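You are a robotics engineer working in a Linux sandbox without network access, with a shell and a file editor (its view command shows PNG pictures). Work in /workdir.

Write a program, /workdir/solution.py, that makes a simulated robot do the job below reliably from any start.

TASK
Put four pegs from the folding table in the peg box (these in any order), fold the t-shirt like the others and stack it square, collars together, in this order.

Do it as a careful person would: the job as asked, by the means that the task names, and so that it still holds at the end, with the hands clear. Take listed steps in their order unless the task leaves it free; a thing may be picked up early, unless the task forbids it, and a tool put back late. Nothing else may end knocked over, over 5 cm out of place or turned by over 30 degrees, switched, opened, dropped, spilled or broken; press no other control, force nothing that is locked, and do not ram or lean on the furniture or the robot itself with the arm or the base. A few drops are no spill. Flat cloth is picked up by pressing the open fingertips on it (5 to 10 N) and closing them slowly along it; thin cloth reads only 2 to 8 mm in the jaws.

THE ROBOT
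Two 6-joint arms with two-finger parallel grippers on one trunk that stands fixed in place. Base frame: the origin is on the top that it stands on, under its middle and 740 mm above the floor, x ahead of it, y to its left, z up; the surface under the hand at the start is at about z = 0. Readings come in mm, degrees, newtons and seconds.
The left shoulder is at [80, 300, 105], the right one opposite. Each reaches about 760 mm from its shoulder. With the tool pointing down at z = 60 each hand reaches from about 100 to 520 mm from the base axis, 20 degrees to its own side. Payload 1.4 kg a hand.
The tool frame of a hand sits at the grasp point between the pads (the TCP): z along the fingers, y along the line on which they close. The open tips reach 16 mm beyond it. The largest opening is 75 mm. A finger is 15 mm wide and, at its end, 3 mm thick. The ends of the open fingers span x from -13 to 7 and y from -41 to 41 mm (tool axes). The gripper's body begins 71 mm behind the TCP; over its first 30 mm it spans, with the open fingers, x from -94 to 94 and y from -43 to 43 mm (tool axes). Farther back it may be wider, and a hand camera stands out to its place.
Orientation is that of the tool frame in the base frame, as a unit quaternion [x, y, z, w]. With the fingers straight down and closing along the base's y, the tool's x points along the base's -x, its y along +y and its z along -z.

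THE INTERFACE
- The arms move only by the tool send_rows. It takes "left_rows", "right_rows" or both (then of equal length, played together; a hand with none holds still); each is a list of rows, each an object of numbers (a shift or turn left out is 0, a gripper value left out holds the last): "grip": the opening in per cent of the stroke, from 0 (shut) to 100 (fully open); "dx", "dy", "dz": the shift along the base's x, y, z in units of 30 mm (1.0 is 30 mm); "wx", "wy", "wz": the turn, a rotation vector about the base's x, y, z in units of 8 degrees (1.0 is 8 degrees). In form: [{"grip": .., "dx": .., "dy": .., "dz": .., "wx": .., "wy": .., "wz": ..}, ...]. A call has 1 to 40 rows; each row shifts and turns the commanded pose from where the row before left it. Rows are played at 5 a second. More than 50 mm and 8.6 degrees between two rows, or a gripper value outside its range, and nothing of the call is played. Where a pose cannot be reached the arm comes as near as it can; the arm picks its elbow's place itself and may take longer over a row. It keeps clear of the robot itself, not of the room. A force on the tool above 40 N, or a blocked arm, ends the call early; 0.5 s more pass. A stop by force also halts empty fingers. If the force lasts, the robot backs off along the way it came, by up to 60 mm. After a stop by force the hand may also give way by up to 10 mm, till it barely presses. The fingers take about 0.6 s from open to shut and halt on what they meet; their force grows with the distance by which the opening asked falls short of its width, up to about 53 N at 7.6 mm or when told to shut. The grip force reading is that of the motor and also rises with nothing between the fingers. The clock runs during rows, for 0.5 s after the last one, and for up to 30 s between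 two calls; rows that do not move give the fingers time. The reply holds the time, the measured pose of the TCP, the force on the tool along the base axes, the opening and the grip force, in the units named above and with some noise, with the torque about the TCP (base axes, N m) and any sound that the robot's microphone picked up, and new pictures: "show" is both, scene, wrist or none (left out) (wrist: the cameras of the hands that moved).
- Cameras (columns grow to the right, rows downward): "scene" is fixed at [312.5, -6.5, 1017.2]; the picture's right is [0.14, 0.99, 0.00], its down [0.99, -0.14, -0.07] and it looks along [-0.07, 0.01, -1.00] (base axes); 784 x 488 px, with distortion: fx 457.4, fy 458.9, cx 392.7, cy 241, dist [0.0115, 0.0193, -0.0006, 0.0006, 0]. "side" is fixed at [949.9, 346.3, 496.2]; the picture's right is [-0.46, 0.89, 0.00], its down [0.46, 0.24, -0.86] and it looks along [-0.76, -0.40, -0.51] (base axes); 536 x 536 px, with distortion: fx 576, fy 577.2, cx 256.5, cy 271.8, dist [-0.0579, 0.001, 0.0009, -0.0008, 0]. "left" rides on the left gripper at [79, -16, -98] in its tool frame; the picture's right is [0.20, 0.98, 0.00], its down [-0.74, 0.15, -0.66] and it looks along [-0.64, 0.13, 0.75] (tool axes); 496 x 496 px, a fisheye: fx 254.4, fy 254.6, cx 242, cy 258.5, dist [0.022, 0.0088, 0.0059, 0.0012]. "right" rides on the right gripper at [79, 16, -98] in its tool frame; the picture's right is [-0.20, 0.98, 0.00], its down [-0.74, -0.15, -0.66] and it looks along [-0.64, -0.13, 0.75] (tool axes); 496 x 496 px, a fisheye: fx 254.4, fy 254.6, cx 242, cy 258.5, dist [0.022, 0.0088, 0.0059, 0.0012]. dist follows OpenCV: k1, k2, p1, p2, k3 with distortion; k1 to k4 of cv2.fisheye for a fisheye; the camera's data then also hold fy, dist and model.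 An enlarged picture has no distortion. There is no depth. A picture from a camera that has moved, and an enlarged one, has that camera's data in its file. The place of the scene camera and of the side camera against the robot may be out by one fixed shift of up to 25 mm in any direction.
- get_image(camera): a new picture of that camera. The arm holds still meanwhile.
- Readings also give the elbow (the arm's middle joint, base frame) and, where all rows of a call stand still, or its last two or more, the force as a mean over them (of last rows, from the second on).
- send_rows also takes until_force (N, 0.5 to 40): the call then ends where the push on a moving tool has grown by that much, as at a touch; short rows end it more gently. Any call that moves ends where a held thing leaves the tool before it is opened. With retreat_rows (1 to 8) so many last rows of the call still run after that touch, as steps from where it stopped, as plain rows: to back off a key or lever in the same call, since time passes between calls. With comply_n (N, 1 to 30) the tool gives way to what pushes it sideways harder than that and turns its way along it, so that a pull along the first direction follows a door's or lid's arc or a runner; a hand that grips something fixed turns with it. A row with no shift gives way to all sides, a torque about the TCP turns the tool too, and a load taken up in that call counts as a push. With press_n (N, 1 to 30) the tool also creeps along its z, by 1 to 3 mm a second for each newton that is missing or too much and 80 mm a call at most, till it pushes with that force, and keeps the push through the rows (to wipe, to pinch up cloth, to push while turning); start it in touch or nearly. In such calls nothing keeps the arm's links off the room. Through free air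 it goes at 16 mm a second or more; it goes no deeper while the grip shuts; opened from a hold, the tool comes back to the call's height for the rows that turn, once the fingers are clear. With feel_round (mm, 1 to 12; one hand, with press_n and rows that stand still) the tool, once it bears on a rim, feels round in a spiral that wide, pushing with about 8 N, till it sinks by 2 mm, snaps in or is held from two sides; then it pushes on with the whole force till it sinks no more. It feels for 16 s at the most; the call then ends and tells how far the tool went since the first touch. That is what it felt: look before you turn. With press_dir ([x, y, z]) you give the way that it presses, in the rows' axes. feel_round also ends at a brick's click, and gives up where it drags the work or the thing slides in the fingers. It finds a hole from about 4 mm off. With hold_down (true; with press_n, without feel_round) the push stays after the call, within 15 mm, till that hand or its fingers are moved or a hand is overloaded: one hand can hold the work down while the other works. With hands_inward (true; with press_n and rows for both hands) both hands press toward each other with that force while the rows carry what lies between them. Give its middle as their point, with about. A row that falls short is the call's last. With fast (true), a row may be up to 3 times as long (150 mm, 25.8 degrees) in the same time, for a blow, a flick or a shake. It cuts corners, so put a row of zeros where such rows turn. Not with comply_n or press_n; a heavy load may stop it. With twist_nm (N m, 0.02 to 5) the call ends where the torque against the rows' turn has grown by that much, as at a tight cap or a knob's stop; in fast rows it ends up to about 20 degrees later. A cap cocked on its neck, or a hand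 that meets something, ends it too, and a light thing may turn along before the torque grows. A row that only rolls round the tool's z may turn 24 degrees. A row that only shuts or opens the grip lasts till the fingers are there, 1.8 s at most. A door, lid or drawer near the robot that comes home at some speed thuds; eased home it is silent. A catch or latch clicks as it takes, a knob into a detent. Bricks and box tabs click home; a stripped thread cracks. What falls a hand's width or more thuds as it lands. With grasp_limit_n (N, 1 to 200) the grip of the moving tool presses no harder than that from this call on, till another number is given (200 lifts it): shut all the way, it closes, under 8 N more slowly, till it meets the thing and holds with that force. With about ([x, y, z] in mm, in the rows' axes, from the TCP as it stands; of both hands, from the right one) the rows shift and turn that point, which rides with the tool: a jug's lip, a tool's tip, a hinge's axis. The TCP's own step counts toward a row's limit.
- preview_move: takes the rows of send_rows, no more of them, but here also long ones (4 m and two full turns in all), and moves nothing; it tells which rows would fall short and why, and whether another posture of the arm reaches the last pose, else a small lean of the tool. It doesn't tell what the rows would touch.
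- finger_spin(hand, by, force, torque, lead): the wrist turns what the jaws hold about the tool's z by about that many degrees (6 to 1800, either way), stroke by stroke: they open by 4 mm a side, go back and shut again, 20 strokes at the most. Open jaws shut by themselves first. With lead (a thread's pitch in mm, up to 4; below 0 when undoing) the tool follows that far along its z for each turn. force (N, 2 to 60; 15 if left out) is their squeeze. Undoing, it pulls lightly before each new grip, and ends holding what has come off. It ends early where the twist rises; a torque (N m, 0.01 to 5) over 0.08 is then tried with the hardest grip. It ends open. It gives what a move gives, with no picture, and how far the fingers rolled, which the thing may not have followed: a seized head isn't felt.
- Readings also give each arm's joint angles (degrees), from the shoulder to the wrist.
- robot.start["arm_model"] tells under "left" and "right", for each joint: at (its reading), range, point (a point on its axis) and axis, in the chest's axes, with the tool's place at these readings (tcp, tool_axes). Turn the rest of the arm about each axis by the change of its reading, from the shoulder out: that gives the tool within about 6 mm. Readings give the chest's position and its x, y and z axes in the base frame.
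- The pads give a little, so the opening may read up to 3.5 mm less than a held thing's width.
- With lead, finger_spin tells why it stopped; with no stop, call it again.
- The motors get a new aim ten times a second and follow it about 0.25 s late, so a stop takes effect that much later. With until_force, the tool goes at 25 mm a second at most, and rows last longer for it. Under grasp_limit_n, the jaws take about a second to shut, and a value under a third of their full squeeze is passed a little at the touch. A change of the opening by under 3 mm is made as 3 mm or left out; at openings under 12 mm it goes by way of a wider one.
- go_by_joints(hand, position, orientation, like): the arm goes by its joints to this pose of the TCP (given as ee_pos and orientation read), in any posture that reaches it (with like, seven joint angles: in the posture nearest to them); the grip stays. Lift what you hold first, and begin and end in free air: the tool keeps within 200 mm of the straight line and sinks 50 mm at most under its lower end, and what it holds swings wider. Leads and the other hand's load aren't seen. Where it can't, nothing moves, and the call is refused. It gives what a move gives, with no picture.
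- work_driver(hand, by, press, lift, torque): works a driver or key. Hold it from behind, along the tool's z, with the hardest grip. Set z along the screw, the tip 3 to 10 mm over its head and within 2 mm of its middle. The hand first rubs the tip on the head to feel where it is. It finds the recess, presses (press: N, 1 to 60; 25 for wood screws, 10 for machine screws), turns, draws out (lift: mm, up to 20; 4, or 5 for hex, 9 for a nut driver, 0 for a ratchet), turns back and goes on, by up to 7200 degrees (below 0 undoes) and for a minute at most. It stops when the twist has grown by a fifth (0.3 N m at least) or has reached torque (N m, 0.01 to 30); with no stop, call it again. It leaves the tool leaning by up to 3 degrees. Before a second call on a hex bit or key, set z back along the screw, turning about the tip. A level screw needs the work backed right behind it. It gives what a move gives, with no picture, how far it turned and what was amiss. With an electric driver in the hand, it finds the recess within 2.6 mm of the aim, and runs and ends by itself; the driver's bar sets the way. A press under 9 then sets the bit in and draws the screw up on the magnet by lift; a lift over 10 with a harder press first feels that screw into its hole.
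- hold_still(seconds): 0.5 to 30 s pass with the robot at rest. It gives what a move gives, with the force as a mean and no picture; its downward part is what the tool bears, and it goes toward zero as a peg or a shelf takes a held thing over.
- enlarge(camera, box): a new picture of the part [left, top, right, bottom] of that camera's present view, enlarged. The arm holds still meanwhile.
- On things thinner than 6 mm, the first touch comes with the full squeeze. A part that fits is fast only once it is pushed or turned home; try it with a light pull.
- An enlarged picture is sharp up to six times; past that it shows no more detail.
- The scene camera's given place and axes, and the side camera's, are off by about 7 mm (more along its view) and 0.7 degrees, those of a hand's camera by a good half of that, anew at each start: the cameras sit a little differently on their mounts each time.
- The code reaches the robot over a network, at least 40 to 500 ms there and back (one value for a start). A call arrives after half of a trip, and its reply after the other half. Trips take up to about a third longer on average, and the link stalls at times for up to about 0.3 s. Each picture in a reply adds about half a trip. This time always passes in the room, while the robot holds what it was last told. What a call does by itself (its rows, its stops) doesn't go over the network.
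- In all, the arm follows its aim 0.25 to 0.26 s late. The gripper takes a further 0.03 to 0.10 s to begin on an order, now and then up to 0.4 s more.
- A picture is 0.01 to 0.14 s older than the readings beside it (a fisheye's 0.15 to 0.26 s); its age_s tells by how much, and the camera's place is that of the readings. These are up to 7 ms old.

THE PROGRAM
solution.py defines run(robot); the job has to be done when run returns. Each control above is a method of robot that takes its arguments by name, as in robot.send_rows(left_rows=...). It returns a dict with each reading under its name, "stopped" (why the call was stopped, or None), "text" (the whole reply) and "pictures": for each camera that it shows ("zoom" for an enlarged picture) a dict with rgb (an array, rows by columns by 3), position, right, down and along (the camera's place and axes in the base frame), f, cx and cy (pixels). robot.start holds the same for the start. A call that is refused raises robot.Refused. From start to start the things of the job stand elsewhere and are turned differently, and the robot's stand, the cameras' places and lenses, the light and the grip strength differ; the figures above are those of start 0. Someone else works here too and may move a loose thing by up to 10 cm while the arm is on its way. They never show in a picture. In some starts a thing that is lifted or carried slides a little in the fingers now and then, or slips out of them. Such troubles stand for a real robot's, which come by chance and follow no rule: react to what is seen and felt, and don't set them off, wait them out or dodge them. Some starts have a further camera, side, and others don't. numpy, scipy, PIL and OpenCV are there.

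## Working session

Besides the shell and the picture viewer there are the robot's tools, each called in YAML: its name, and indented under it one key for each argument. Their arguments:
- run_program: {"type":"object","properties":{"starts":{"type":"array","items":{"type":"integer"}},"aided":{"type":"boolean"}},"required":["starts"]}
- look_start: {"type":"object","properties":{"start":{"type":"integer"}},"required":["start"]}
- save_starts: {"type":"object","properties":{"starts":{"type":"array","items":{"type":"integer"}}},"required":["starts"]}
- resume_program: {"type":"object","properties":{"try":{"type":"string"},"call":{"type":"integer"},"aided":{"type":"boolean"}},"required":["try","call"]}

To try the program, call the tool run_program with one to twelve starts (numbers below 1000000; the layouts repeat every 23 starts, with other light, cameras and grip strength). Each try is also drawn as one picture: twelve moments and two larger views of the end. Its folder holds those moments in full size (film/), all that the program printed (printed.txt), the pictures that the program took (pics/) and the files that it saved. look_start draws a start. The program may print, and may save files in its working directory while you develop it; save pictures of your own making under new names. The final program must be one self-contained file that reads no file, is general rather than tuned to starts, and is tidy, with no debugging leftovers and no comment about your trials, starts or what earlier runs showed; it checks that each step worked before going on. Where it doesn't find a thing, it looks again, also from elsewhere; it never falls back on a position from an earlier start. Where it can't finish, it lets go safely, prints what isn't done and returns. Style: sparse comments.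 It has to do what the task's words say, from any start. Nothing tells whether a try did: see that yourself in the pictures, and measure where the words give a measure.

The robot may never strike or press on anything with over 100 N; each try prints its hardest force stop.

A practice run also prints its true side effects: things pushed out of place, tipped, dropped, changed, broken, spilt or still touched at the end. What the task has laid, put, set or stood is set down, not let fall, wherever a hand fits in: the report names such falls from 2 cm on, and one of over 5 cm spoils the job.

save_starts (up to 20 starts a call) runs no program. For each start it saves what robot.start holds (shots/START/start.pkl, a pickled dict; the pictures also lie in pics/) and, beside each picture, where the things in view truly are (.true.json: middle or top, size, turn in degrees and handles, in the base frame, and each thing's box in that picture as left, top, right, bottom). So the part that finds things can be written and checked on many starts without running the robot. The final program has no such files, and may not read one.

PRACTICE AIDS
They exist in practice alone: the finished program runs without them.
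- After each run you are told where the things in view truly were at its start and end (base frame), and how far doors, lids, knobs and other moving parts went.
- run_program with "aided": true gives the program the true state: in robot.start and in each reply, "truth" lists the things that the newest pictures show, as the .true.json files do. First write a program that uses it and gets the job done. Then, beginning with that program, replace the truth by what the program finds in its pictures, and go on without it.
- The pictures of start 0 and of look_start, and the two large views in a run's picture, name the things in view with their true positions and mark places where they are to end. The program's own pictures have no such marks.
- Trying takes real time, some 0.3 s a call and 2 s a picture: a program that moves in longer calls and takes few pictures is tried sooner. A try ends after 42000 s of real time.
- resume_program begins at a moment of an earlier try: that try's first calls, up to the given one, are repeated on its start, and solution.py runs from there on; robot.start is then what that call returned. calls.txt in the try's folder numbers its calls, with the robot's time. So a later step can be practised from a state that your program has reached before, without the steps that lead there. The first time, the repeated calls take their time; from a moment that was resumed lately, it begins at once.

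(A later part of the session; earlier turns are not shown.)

```bash
cd /workdir && ls && wc -l src/*.py && cat build.sh && cat src/exp9.py
```

```text
__pycache__
build.sh
old
pics
runs
shots
sim
solution.py
src
src_009
src_010
src_011
start0
tmp
   244 src/a_kin.py
   182 src/b_rig.py
   208 src/c_view.py
   143 src/d_things.py
    35 src/devlog.py
   302 src/e_pegs.py
    14 src/exp5.py
    51 src/exp6.py
    62 src/exp7.py
    59 src/exp8.py
    44 src/exp9.py
    98 src/f_shirt.py
   288 src/g_cloth.py
    93 src/h_fold.py
   175 src/i_pile.py
   105 src/j_stack.py
  2103 total
#!/bin/bash
# usage: build.sh expN  |  build.sh final
cd /workdir
if [ "$1" = final ]; then cat src/[a-j]_*.py src/z_run.py | grep -v '# dev$' > solution.py
else cat src/[a-j]_*.py src/devlog.py src/$1.py > solution.py; fi
python3 -m py_compile solution.py && wc -l solution.py

def truth_now(rig):
    T={}
    for e in _LOG[::-1]:
        if e[0] in('get_image','enlarge'):
            for t in e[2].get('truth') or []: T.setdefault(t['name'],t)
            break
    return T
def record(c,tag):
    T=truth_now(c.rig)
    note('TRUTH',tag,_N[0],[(n[:10],t['centre'],t.get('yaw')) for n,t in T.items() if 'folded' in n])
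def split(c):
    c.rig.peek(c.pile.frame.origin,170); record(c,'split'); T=[t['centre'] for n,t in truth_now(c.rig).items() if 'folded' in n]
    return len(T)<2 or dist(T[0][:2],T[1][:2])>40
def run(robot):
    T0=time.time()
    try:
        rig=Rig(robot); B=Bench(rig); B.survey()
        try: B.stow_pegs(); B.clear_box()
        except Failed as e: note('FAILED',e); print(e)
        c=Stacker(B); P=c.pile
        m=c.see(); tip,_=loose_end(m); centre=GRID[m].mean(0)
        for hand in ('right','left'):
            paths=c.choose({hand:c.pinches(hand,centre+0.6*(tip-centre),0,0.1)})
            if paths: break
        c.pinch(paths); side=-np.sign(B.box[0][1])
        rig.move({hand:[c.over(hand,centre,200),c.over(hand,(200,0),200),c.over(hand,(190,0),60)]},300); c.let_go([hand]); rig.park()
        R=('right',); styles=[(HANDS,68,15,25),(R,76,25,50),(HANDS,76,25,25),(R,68,20,50),(HANDS,62,20,15),(HANDS,72,30,40)]
        k=int(robot.start['right_ee_pos'][2]*10)
        for cycle in range(3):
            P.style=styles[(k+cycle)%6]; P.locate(); record(c,'before')
            goal=Frame((500,20),-45); before=P.frame
            note('OUT',P.drag(goal)); P.locate(before); record(c,'out'); note('RESULT out',P.style,P.frame)
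            if split(c): break
            if dist(P.frame.origin,before.origin)<80:
                if dist(P.frame.origin,P.home.origin)>40: break
                continue
            before=P.frame
            note('BACK',P.drag(P.home)); P.locate(before); record(c,'back'); note('RESULT back',P.style,P.frame,P.home)
            if dist(P.frame.origin,P.home.origin)>50 or split(c): break
        B.restore_box(); note('END',time.time()-T0)
    except Exception as e:
        import traceback; note(traceback.format_exc()); print(repr(e)[:100])
    finally: dump(robot)
```

```bash
cd /workdir && cat src/i_pile.py
```

```text
def fingertip(p, yaw, lean):
    """The waypoint that has the fingertips at p, low against the pile's bottom shirt."""
    w = waypoint(p, 0, yaw, lean)
    w[:3] = at(p, 11) - 13 * attitude(w)[:, 2]
    return w


def scoop(p, z, toward, roll, lean, opening):
    """The waypoint that has the jaws one above the other, with the lower fingertip at p and z."""
    w = waypoint(p, z, toward + roll, lean * way(toward))
    R = attitude(w)
    w[:3] += (opening / 2 + 3) * math.copysign(1, R[2, 1]) * R[:, 1] - 16 * R[:, 2]
    return w


class Pile:
    """The pile of folded shirts, which is slid into reach of both hands and back. Its frame heads for the fold."""

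    def __init__(self, bench):
        self.bench, self.rig = bench, bench.rig
        centre, collar, self.length, self.width = bench.pile
        self.home = self.frame = Frame(centre, wrap(collar + 180))
        self.top = PILE_TOP
        self.cloth = np.zeros(GRID.shape[:2], bool)

    def mask(self, view):
        table = self.bench.table
        mask = pile_mask(view, table)[0]
        if self.top == PILE_TOP:
            return mask
        blue = shirt_mask(view, table, PILE_TOP + 4)
        return blue | mask if (grown(blue, 6) & mask).any() and (mask & ~grown(blue, 60)).sum() < 50 else blue

    def locate(self, before=None):
        """Measures where the pile lies, given where it is expected and where it was."""
        loaded, known = self.top > PILE_TOP, [self.frame, before or self.frame]
        spots = [known[0].origin, known[1].origin, self.home.origin]
        view = self.bench.look()
        for radius in (150, 200, 170, 220, 170, 220, 0):
            mask = self.mask(view) if view else None
            if view and mask.sum() > 6000 and (grown(mask, 6) & ~view.plan(PILE_TOP)[1]).sum() < 60:
                centre, yaw, length, width = measure_packet(mask)
                note('pile at', centre, yaw, length, width, self.frame)  # dev
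                if dist((length, width), (self.length, self.width)) < (60 if loaded else 18):
                    guess = min(known, key=lambda frame: dist(frame.origin, centre)).head
                    self.frame = Frame(centre, guess + wrap(yaw - guess, 90 if loaded else 180))
                    self.bench.pile = centre, self.frame.head + 180, self.length, self.width
                    return
            if radius:
                spots = [GRID[mask].mean(0)] + spots if view and mask.sum() > 2500 else spots
                view = self.rig.peek(spots[0], radius)
                spots = spots[1:] + spots[:1]
        raise Failed('the pile was lost from sight')

    def clearance(self, hand, w, frame):
        """How far the gripper's body stays off the table, the cloth on it and the pile."""
        points = self.rig.arms[hand].shell(w)
        beside = (np.abs(frame.of(points[:, :2])) - (self.length / 2 + 5, self.width / 2 + 5)).max(1)
        i, j = np.clip(cell_of(points).astype(int), 0, np.array(self.cloth.shape) - 1).T
        return min((points[:, 2] - 20 * self.cloth[i, j]).min(), np.maximum(beside, points[:, 2] - self.top).min())

    def pusher(self, hand, contacts, frames):
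        """(cost, path) of the ways to lead both fingertips through contacts, which head the way of the push."""
        arm, found = self.rig.arms[hand], []
        leans = sorted((abs(lean - 15) + 2.5 * abs(tilt), lean, tilt) for lean in range(-25, 46, 5) for tilt in (0, 6, -6, 12, -12))
        for yaw in arm.yaws(contacts[0].origin, contacts[0].head + 90):
            path = []
            for contact, frame in zip(contacts, frames):
                ways = ((cost, fingertip(contact.origin, yaw + contact.head - contacts[0].head, (lean, tilt) @ contact.axes))
                        for cost, lean, tilt in leans)
                path.append(next(((cost, w) for cost, w in ways if arm.margin(w) > 3.5 and self.clearance(hand, w, frame) > -6), None))
            if None not in path:
                found.append((max(cost for cost, _ in path), hand, [w for _, w in path]))
        return found

    def push(self, direction, length, turn):
        """Pushes the pile along one of its axes, as far as one hand can."""
        rig, start = self.rig, self.frame
        back = (self.width if direction % 180 else self.length) / 2 + 7
        for share in (1, 0.75, 0.5, 0.3):
            frames = [Frame(start.origin + k * length * way(start.head + direction + k * turn / 2), start.head + k * turn)
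                      for k in share * np.array([0, 0, 0.33, 0.67, 1, 1])]
            contacts = [Frame(f.origin - (back + gap) * way(f.head + direction), f.head + direction)
                        for f, gap in zip(frames, (26, 0, 0, 0, 0, 20))]
            for _, hand, path in sorted((o for h in HANDS for o in self.pusher(h, contacts, frames)), key=lambda o: o[0]):
                if rig.can_follow({hand: [raised(path[0], 110)] + path}):
                    note('push', hand, direction, length, turn, share, path[1], path[-2])  # dev
                    rig.park([OTHER[hand]])
                    rig.travel({hand: raised(path[0], 110)}, opening=60)
                    if rig.move({hand: [raised(path[0], path[0][2] + 25)] + path}, speed=[150, 60, 70, 110, 110, 110, 110]):
                        self.frame = frames[-1]
                    rig.move({hand: rig.here(hand, 150)})
                    return True
        return False

    def holds(self, hand, frames):
        """(cost, path, spheres) of the ways in which a hand can take the pile's near edge and lead it through frames."""
        arm, found = self.rig.arms[hand], []
        hands, lean, depth, force = self.style  # dev
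        thick = self.top - 6
        stations = [(0, -12, 90, 75), (0, -12, 25, 75), (0, -12, -5, 75), (0, depth, -3, 75), (0, depth, 2, thick)]
        stations += [(i, depth, 18, thick) for i in range(len(frames))] + [(-1, depth, 6, thick), (-1, depth, 3, 75), (-1, -22, 6, 75), (-1, -30, 90, 75)]
        for roll, inward in itertools.product((90, -90), (0, 10, 20, 30) if len(hands) > 1 else (-30, -15, 0, 15)):
            path = []
            for i, inset, z, opening in stations:
                edge = Frame(frames[i].origin, frames[i].head - math.copysign(90, self.home.head))
                p = edge(inset - self.width / 2, 62 * SIDE[hand] if len(hands) > 1 else 25)
                path.append(scoop(p, z, edge.head - inward * SIDE[hand], roll, lean, opening))
            if min(map(arm.margin, path)) > 3:
                found.append((0.2 * abs(inward), path, arm.sweep(path)))
        return found

    def drag(self, goal):
        """Takes both shirts by their near edge and slides them toward a frame."""
        rig, start = self.rig, self.frame
        hands, lean, depth, force = self.style  # dev
        for share in (1, 0.8, 0.6):
            frames = [Frame(start.origin + k * (goal.origin - start.origin), start.head + k * (goal.head - start.head))
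                      for k in share * np.linspace(0, 1, 4)]
            ranked = sorted(((sum(o[0] for o in both) + (max(0, 12 - gaps_between(both[0][2], both[1][2]).min()) if len(both) > 1 else 0),
                              {h: o[1] for h, o in zip(hands, both)})
                             for both in itertools.product(*(self.holds(h, frames) for h in hands))), key=lambda option: option[0])
            note('ranked', [r[0] for r in ranked[:9:2]])  # dev
            paths = next((paths for _, paths in ranked[:9:2] if rig.can_follow(paths)), None)
            if paths is None:
                continue

            def part(first, last):
                return {h: p[first:last] for h, p in paths.items()}

            note('squeeze', self.style, start, frames[-1], {h: (p[2], p[-4]) for h, p in paths.items()})  # dev
            rig.park([h for h in HANDS if h not in hands])
            rig.travel({h: p[0] for h, p in paths.items()}, opening=75)
            rig.move(part(1, 4), speed=[150, 60, 50], rest=1)
            self.snap()  # dev
            rig.move(part(4, 5), speed=40, opening=0, rest=3, grasp_limit_n=force)
            self.snap()  # dev
            if all(self.top - 17 < rig.width(h) < self.top + 10 for h in hands):
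                rig.move(part(5, 7), speed=90)
                self.snap()  # dev
                if rig.move(part(7, -3), speed=90, rest=1):
                    self.frame = frames[-1]
                self.snap()  # dev
                rig.move(part(-3, -2), speed=40, opening=75, rest=1, grasp_limit_n=200)
                rig.move(part(-2, None), speed=[60, 150])
            else:
                rig.move(part(3, 4), speed=40, opening=75, rest=1, grasp_limit_n=200)
                rig.move({h: [p[1], p[0]] for h, p in paths.items()}, speed=[60, 150])
            return True
        return False

    def snap(self):  # dev
        r = self.rig.call('get_image', camera='right')  # dev
        note('SNAP', [(t['name'][7], t['centre'][:2], t['yaw'] - 90) for t in r.get('truth') or [] if 'folded' in t['name']], [(self.rig.pos(h) - self.rig.aim[h][:3], self.rig.width(h)) for h in self.style[0]])  # dev

    def slide(self, goal, slack):
        """Returns whether the pile has come within slack of a frame."""
        across = abs(wrap(self.home.head, 180)) > 45
        for _ in range(6):
            before = self.frame
            offset, turn = before.of(goal.origin), wrap(goal.head - before.head)
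            if np.linalg.norm(offset) < slack and abs(turn) < (12 if across else 25):
                return True
            worked = across and (abs(turn) > 12 or goal.origin[0] < before.origin[0] - slack) and self.drag(goal)
            bend = np.clip(turn, -0.12 * abs(offset[1]), 0.12 * abs(offset[1]))
            offset = Frame(before.origin, before.head + bend / 2).of(goal.origin)
            for axis, length in enumerate(np.abs(offset)):
                if not worked and length > 0.7 * slack:
                    worked = self.push(int(90 * axis + 180 * (offset[axis] < 0)), length, axis * bend)
            if not worked:
                return False
            self.locate(before)
        return False
```

```bash
cd /workdir && ./build.sh exp9
```

```text
1917 solution.py
```

run_program:
  starts: [4,8,10,11,19,22,31,34,42,45]
  aided: true

```text
start 4: the program ran to its end; ended at 308 s after 179 calls; force stops 0; side effects: tee pile was pushed out of place; picture: runs/015_start4/film.png
truly, at the start (base frame, mm): peg middle [287.0, -275.0, 8.0], turned 127.0 degrees; peg box inside top [248.0, 8.0, 5.0], turned 121.0 degrees; peg middle [490.0, -218.0, 8.0], turned -20.0 degrees; peg middle [422.0, 99.0, 8.0], turned -76.0 degrees; peg middle [391.0, -265.0, 8.0], turned -149.0 degrees; blue t-shirt middle [465.0, -107.0, 33.0], its own corners (two of the hem, then the upper outer ends) [[474.0, -125.0, 21.0], [479.0, -104.0, 1.0], [405.0, -90.0, 1.0], [569.0, -79.0, 7.0]], the middle of its top edge [467.0, -44.0, 1.0], 20% lying open; peg box middle [248.0, 8.0, 20.0], turned 121.0 degrees; folded yellow t-shirt middle [681.0, -121.0, 31.0], turned -20.0 degrees; folded red t-shirt middle [689.0, -115.0, 10.0], turned -23.0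 degrees
truly, at the end (base frame, mm): peg middle [230.0, -3.0, 13.0], turned -59.0 degrees; peg box inside top [247.0, 13.0, 5.0], turned 121.0 degrees; peg middle [266.0, 19.0, 13.0], turned -59.0 degrees; peg middle [243.0, 23.0, 29.0], turned 168.0 degrees; peg middle [253.0, -5.0, 29.0], turned -12.0 degrees; blue t-shirt middle [235.0, -105.0, 20.0], its own corners (two of the hem, then the upper outer ends) [[201.0, -46.0, 24.0], [275.0, -146.0, 35.0], [318.0, -182.0, 1.0], [334.0, -107.0, 29.0]], the middle of its top edge [331.0, -109.0, 19.0], 24% lying open; peg box middle [247.0, 13.0, 20.0], turned 121.0 degrees

start 8: the program ran to its end; ended at 228 s after 145 calls; force stops 0; side effects: tee pile was pushed out of place; picture: runs/015_start8/film.png
truly, at the start (base frame, mm): peg middle [180.0, -117.0, 8.0], turned -127.0 degrees; peg box inside top [182.0, 40.0, 5.0], turned 23.0 degrees; peg middle [229.0, 241.0, 8.0], turned -106.0 degrees; peg middle [304.0, -251.0, 8.0], turned -21.0 degrees; peg middle [537.0, -281.0, 8.0], turned -81.0 degrees; blue t-shirt middle [489.0, -122.0, 32.0], its own corners (two of the hem, then the upper outer ends) [[498.0, -139.0, 21.0], [502.0, -118.0, 1.0], [427.0, -108.0, 1.0], [591.0, -90.0, 7.0]], the middle of its top edge [487.0, -60.0, 1.0], 19% lying open; peg box middle [182.0, 40.0, 20.0], turned 23.0 degrees; folded yellow t-shirt middle [710.0, -77.0, 31.0], turned -30.0 degrees; folded red t-shirt middle [717.0, -73.0, 10.0], turned -33.0 degrees
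truly, at the end (base frame, mm): peg middle [170.0, 60.0, 13.0], turned -159.0 degrees; peg box inside top [176.0, 37.0, 5.0], turned 24.0 degrees; peg middle [182.0, 17.0, 13.0], turned -157.0 degrees; peg middle [192.0, 40.0, 29.0], turned 74.0 degrees; peg middle [165.0, 37.0, 29.0], turned -108.0 degrees; blue t-shirt middle [271.0, -69.0, 22.0], its own corners (two of the hem, then the upper outer ends) [[233.0, -19.0, 18.0], [299.0, -115.0, 30.0], [338.0, -105.0, 1.0], [315.0, -158.0, 21.0]], the middle of its top edge [381.0, -88.0, 20.0], 20% lying open; peg box middle [176.0, 37.0, 20.0], turned 24.0 degrees; folded yellow t-shirt middle [516.0, 42.0, 10.0], turned 50.0 degrees

start 10: the program ran to its end; ended at 298 s after 168 calls; force stops 0; side effects: tee pile was pushed out of place; picture: runs/015_start10/film.png
truly, at the start (base frame, mm): peg middle [106.0, 19.0, 8.0], turned 172.0 degrees; peg box inside top [266.0, 156.0, 5.0], turned 75.0 degrees; peg middle [524.0, -296.0, 8.0], turned -22.0 degrees; peg middle [170.0, -230.0, 8.0], turned 175.0 degrees; peg middle [276.0, -232.0, 8.0], turned -116.0 degrees; blue t-shirt middle [452.0, -53.0, 32.0], its own corners (two of the hem, then the upper outer ends) [[454.0, -72.0, 21.0], [467.0, -55.0, 1.0], [403.0, -14.0, 1.0], [559.0, -66.0, 7.0]], the middle of its top edge [477.0, 5.0, 1.0], 20% lying open; peg box middle [266.0, 156.0, 20.0], turned 75.0 degrees; folded yellow t-shirt middle [706.0, -101.0, 31.0], turned -12.0 degrees; folded red t-shirt middle [719.0, -93.0, 10.0], turned -15.0 degrees
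truly, at the end (base frame, mm): peg middle [249.0, 168.0, 13.0], turned -105.0 degrees; peg box inside top [267.0, 156.0, 5.0], turned 75.0 degrees; peg middle [287.0, 156.0, 13.0], turned -102.0 degrees; peg middle [271.0, 175.0, 29.0], turned -56.0 degrees; peg middle [263.0, 143.0, 29.0], turned 124.0 degrees; blue t-shirt middle [277.0, 6.0, 17.0], its own corners (two of the hem, then the upper outer ends) [[218.0, 24.0, 11.0], [315.0, -18.0, 29.0], [387.0, -29.0, 1.0], [328.0, 101.0, 4.0]], the middle of its top edge [375.0, 36.0, 21.0], 28% lying open; peg box middle [267.0, 156.0, 20.0], turned 75.0 degrees

start 11: the program ran to its end; ended at 269 s after 138 calls; force stops 0; side effects: tee pile was pushed out of place; picture: runs/015_start11/film.png
truly, at the start (base frame, mm): peg middle [513.0, -254.0, 8.0], turned 125.0 degrees; peg box inside top [275.0, -20.0, 5.0], turned 93.0 degrees; peg middle [390.0, 167.0, 8.0], turned -151.0 degrees; peg middle [142.0, 140.0, 8.0], turned -156.0 degrees; peg middle [181.0, -95.0, 8.0], turned -81.0 degrees; blue t-shirt middle [458.0, -80.0, 32.0], its own corners (two of the hem, then the upper outer ends) [[472.0, -94.0, 21.0], [470.0, -72.0, 1.0], [395.0, -84.0, 1.0], [547.0, -20.0, 7.0]], the middle of its top edge [439.0, -21.0, 1.0], 19% lying open; peg box middle [275.0, -20.0, 20.0], turned 93.0 degrees; folded yellow t-shirt middle [691.0, -65.0, 31.0], turned -14.0 degrees; folded red t-shirt middle [702.0, -57.0, 10.0], turned -17.0 degrees
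truly, at the end (base frame, mm): peg middle [246.0, -27.0, 13.0], turned -80.0 degrees; peg box inside top [267.0, -24.0, 5.0], turned 99.0 degrees; peg middle [284.0, -21.0, 13.0], turned -81.0 degrees; peg middle [270.0, -3.0, 29.0], turned 160.0 degrees; peg middle [270.0, -41.0, 29.0], turned 147.0 degrees; blue t-shirt middle [330.0, 64.0, 27.0], its own corners (two of the hem, then the upper outer ends) [[310.0, 108.0, 19.0], [324.0, 91.0, 1.0], [429.0, -48.0, 1.0], [344.0, 37.0, 1.0]], the middle of its top edge [339.0, -4.0, 2.0], 20% lying open; peg box middle [267.0, -24.0, 20.0], turned 99.0 degrees; folded yellow t-shirt middle [499.0, 16.0, 13.0], turned 50.0 degrees; folded red t-shirt middle [718.0, -56.0, 10.0], turned -14.0 degrees

start 19: the program ran to its end; ended at 293 s after 208 calls; force stops 0; side effects: tee pile was pushed out of place; picture: runs/015_start19/film.png
truly, at the start (base frame, mm): peg middle [143.0, -108.0, 8.0], turned 178.0 degrees; peg box inside top [147.0, 118.0, 5.0], turned -162.0 degrees; peg middle [314.0, -187.0, 8.0], turned 67.0 degrees; peg middle [453.0, 156.0, 8.0], turned -123.0 degrees; peg middle [116.0, -190.0, 8.0], turned -109.0 degrees; blue t-shirt middle [460.0, -86.0, 32.0], its own corners (two of the hem, then the upper outer ends) [[474.0, -100.0, 21.0], [472.0, -79.0, 1.0], [397.0, -88.0, 1.0], [550.0, -29.0, 7.0]], the middle of its top edge [443.0, -26.0, 1.0], 20% lying open; peg box middle [147.0, 118.0, 20.0], turned -162.0 degrees; folded yellow t-shirt middle [720.0, -133.0, 31.0], turned 11.0 degrees; folded red t-shirt middle [719.0, -119.0, 10.0], turned 9.0 degrees
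truly, at the end (base frame, mm): peg middle [151.0, 93.0, 13.0], turned -159.0 degrees; peg box inside top [142.0, 119.0, 5.0], turned -162.0 degrees; peg middle [137.0, 140.0, 13.0], turned -162.0 degrees; peg middle [126.0, 113.0, 29.0], turned -107.0 degrees; peg middle [159.0, 128.0, 29.0], turned 66.0 degrees; blue t-shirt middle [230.0, -37.0, 24.0], its own corners (two of the hem, then the upper outer ends) [[301.0, -21.0, 19.0], [314.0, -10.0, 2.0], [149.0, 11.0, 1.0], [290.0, 18.0, 8.0]], the middle of its top edge [193.0, 25.0, 5.0], 24% lying open; peg box middle [142.0, 119.0, 20.0], turned -162.0 degrees

start 22: the program ran to its end; ended at 294 s after 162 calls; force stops 0; side effects: tee pile was pushed out of place; picture: runs/015_start22/film.png
truly, at the start (base frame, mm): peg middle [191.0, -172.0, 8.0], turned -173.0 degrees; peg box inside top [352.0, 116.0, 5.0], turned 68.0 degrees; peg middle [428.0, -258.0, 8.0], turned 67.0 degrees; peg middle [146.0, -58.0, 8.0], turned -62.0 degrees; peg middle [240.0, -12.0, 8.0], turned 116.0 degrees; blue t-shirt middle [447.0, -51.0, 32.0], its own corners (two of the hem, then the upper outer ends) [[461.0, -65.0, 21.0], [459.0, -44.0, 1.0], [384.0, -55.0, 1.0], [536.0, 8.0, 7.0]], the middle of its top edge [428.0, 8.0, 1.0], 19% lying open; peg box middle [352.0, 116.0, 20.0], turned 68.0 degrees; folded yellow t-shirt middle [681.0, -71.0, 31.0], turned 29.0 degrees; folded red t-shirt middle [686.0, -59.0, 10.0], turned 26.0 degrees
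truly, at the end (base frame, mm): peg middle [371.0, 109.0, 13.0], turned 65.0 degrees; peg box inside top [350.0, 114.0, 5.0], turned 67.0 degrees; peg middle [333.0, 123.0, 13.0], turned -111.0 degrees; peg middle [341.0, 102.0, 29.0], turned -68.0 degrees; peg middle [358.0, 133.0, 29.0], turned 113.0 degrees; blue t-shirt middle [388.0, -29.0, 24.0], its own corners (two of the hem, then the upper outer ends) [[303.0, -14.0, 9.0], [397.0, 13.0, 3.0], [487.0, -101.0, 1.0], [436.0, -4.0, 3.0]], the middle of its top edge [461.0, -25.0, 2.0], 21% lying open; peg box middle [350.0, 114.0, 20.0], turned 67.0 degrees; folded yellow t-shirt middle [732.0, -43.0, 31.0], turned 32.0 degrees; folded red t-shirt middle [738.0, -30.0, 10.0], turned 28.0 degrees

start 31: the program ran to its end; ended at 267 s after 156 calls; force stops 0; side effects: none; picture: runs/015_start31/film.png
truly, at the start (base frame, mm): peg middle [180.0, -117.0, 8.0], turned -127.0 degrees; peg box inside top [182.0, 40.0, 5.0], turned 23.0 degrees; peg middle [229.0, 241.0, 8.0], turned -106.0 degrees; peg middle [304.0, -251.0, 8.0], turned -21.0 degrees; peg middle [537.0, -281.0, 8.0], turned -81.0 degrees; blue t-shirt middle [489.0, -122.0, 32.0], its own corners (two of the hem, then the upper outer ends) [[498.0, -139.0, 21.0], [502.0, -118.0, 1.0], [427.0, -108.0, 1.0], [591.0, -90.0, 7.0]], the middle of its top edge [487.0, -60.0, 1.0], 19% lying open; peg box middle [182.0, 40.0, 20.0], turned 23.0 degrees; folded yellow t-shirt middle [710.0, -77.0, 31.0], turned -30.0 degrees; folded red t-shirt middle [717.0, -73.0, 10.0], turned -33.0 degrees
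truly, at the end (base frame, mm): peg middle [187.0, 28.0, 13.0], turned -157.0 degrees; peg box inside top [179.0, 41.0, 5.0], turned 23.0 degrees; peg middle [172.0, 56.0, 13.0], turned -156.0 degrees; peg middle [166.0, 28.0, 29.0], turned 72.0 degrees; peg middle [200.0, 48.0, 29.0], turned -109.0 degrees; blue t-shirt middle [286.0, -49.0, 25.0], its own corners (two of the hem, then the upper outer ends) [[234.0, -10.0, 21.0], [331.0, -96.0, 38.0], [352.0, -81.0, 1.0], [357.0, -98.0, 55.0]], the middle of its top edge [401.0, -45.0, 28.0], 19% lying open; peg box middle [179.0, 41.0, 20.0], turned 23.0 degrees

start 34: the program ran to its end; ended at 268 s after 145 calls; force stops 0; side effects: tee pile was pushed out of place; picture: runs/015_start34/film.png
truly, at the start (base frame, mm): peg middle [513.0, -254.0, 8.0], turned 125.0 degrees; peg box inside top [275.0, -20.0, 5.0], turned 93.0 degrees; peg middle [390.0, 167.0, 8.0], turned -151.0 degrees; peg middle [142.0, 140.0, 8.0], turned -156.0 degrees; peg middle [181.0, -95.0, 8.0], turned -81.0 degrees; blue t-shirt middle [458.0, -80.0, 32.0], its own corners (two of the hem, then the upper outer ends) [[472.0, -94.0, 21.0], [470.0, -72.0, 1.0], [395.0, -84.0, 1.0], [547.0, -20.0, 7.0]], the middle of its top edge [439.0, -21.0, 1.0], 19% lying open; peg box middle [275.0, -20.0, 20.0], turned 93.0 degrees; folded yellow t-shirt middle [691.0, -65.0, 31.0], turned -14.0 degrees; folded red t-shirt middle [702.0, -57.0, 10.0], turned -17.0 degrees
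truly, at the end (base frame, mm): peg middle [252.0, -26.0, 13.0], turned -89.0 degrees; peg box inside top [272.0, -21.0, 5.0], turned 95.0 degrees; peg middle [289.0, -24.0, 13.0], turned -86.0 degrees; peg middle [273.0, -10.0, 29.0], turned 149.0 degrees; peg middle [272.0, -41.0, 29.0], turned 141.0 degrees; blue t-shirt middle [347.0, 58.0, 25.0], its own corners (two of the hem, then the upper outer ends) [[312.0, 100.0, 23.0], [386.0, 55.0, 2.0], [456.0, -61.0, 8.0], [368.0, 18.0, 4.0]], the middle of its top edge [385.0, 6.0, 6.0], 21% lying open; peg box middle [272.0, -21.0, 20.0], turned 95.0 degrees; folded yellow t-shirt middle [526.0, 47.0, 21.0], turned 42.0 degrees; folded red t-shirt middle [720.0, -51.0, 10.0], turned -15.0 degrees

start 42: the program ran to its end; ended at 255 s after 184 calls; force stops 0; side effects: none; picture: runs/015_start42/film.png
truly, at the start (base frame, mm): peg middle [143.0, -108.0, 8.0], turned 178.0 degrees; peg box inside top [147.0, 118.0, 5.0], turned -162.0 degrees; peg middle [314.0, -187.0, 8.0], turned 67.0 degrees; peg middle [453.0, 156.0, 8.0], turned -123.0 degrees; peg middle [116.0, -190.0, 8.0], turned -109.0 degrees; blue t-shirt middle [460.0, -86.0, 32.0], its own corners (two of the hem, then the upper outer ends) [[474.0, -100.0, 21.0], [472.0, -79.0, 1.0], [397.0, -88.0, 1.0], [550.0, -29.0, 7.0]], the middle of its top edge [443.0, -26.0, 1.0], 20% lying open; peg box middle [147.0, 118.0, 20.0], turned -162.0 degrees; folded yellow t-shirt middle [720.0, -133.0, 31.0], turned 11.0 degrees; folded red t-shirt middle [719.0, -119.0, 10.0], turned 9.0 degrees
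truly, at the end (base frame, mm): peg middle [148.0, 136.0, 13.0], turned -163.0 degrees; peg box inside top [146.0, 113.0, 5.0], turned -162.0 degrees; peg middle [152.0, 92.0, 13.0], turned -160.0 degrees; peg middle [166.0, 122.0, 29.0], turned -112.0 degrees; peg middle [132.0, 113.0, 29.0], turned 65.0 degrees; blue t-shirt middle [235.0, -41.0, 23.0], its own corners (two of the hem, then the upper outer ends) [[174.0, -14.0, 19.0], [278.0, -97.0, 43.0], [304.0, -100.0, 2.0], [297.0, -78.0, 68.0]], the middle of its top edge [325.0, -47.0, 35.0], 22% lying open; peg box middle [146.0, 113.0, 20.0], turned -162.0 degrees

start 45: the program ran to its end; ended at 283 s after 158 calls; force stops 0; side effects: none; picture: runs/015_start45/film.png
truly, at the start (base frame, mm): peg middle [191.0, -172.0, 8.0], turned -173.0 degrees; peg box inside top [352.0, 116.0, 5.0], turned 68.0 degrees; peg middle [428.0, -258.0, 8.0], turned 67.0 degrees; peg middle [146.0, -58.0, 8.0], turned -62.0 degrees; peg middle [240.0, -12.0, 8.0], turned 116.0 degrees; blue t-shirt middle [447.0, -51.0, 32.0], its own corners (two of the hem, then the upper outer ends) [[461.0, -65.0, 21.0], [459.0, -44.0, 1.0], [384.0, -55.0, 1.0], [536.0, 8.0, 7.0]], the middle of its top edge [428.0, 8.0, 1.0], 19% lying open; peg box middle [352.0, 116.0, 20.0], turned 68.0 degrees; folded yellow t-shirt middle [681.0, -71.0, 31.0], turned 29.0 degrees; folded red t-shirt middle [686.0, -59.0, 10.0], turned 26.0 degrees
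truly, at the end (base frame, mm): peg middle [381.0, 107.0, 13.0], turned 68.0 degrees; peg box inside top [356.0, 113.0, 5.0], turned 67.0 degrees; peg middle [349.0, 123.0, 13.0], turned -112.0 degrees; peg middle [358.0, 95.0, 29.0], turned -64.0 degrees; peg middle [369.0, 133.0, 29.0], turned 116.0 degrees; blue t-shirt middle [232.0, -35.0, 23.0], its own corners (two of the hem, then the upper outer ends) [[305.0, -11.0, 21.0], [316.0, -3.0, 2.0], [149.0, 6.0, 1.0], [266.0, 38.0, 1.0]], the middle of its top edge [191.0, 27.0, 2.0], 24% lying open; peg box middle [356.0, 113.0, 20.0], turned 67.0 degrees; folded yellow t-shirt middle [721.0, -52.0, 31.0], turned 28.0 degrees; folded red t-shirt middle [728.0, -37.0, 10.0], turned 25.0 degrees
```

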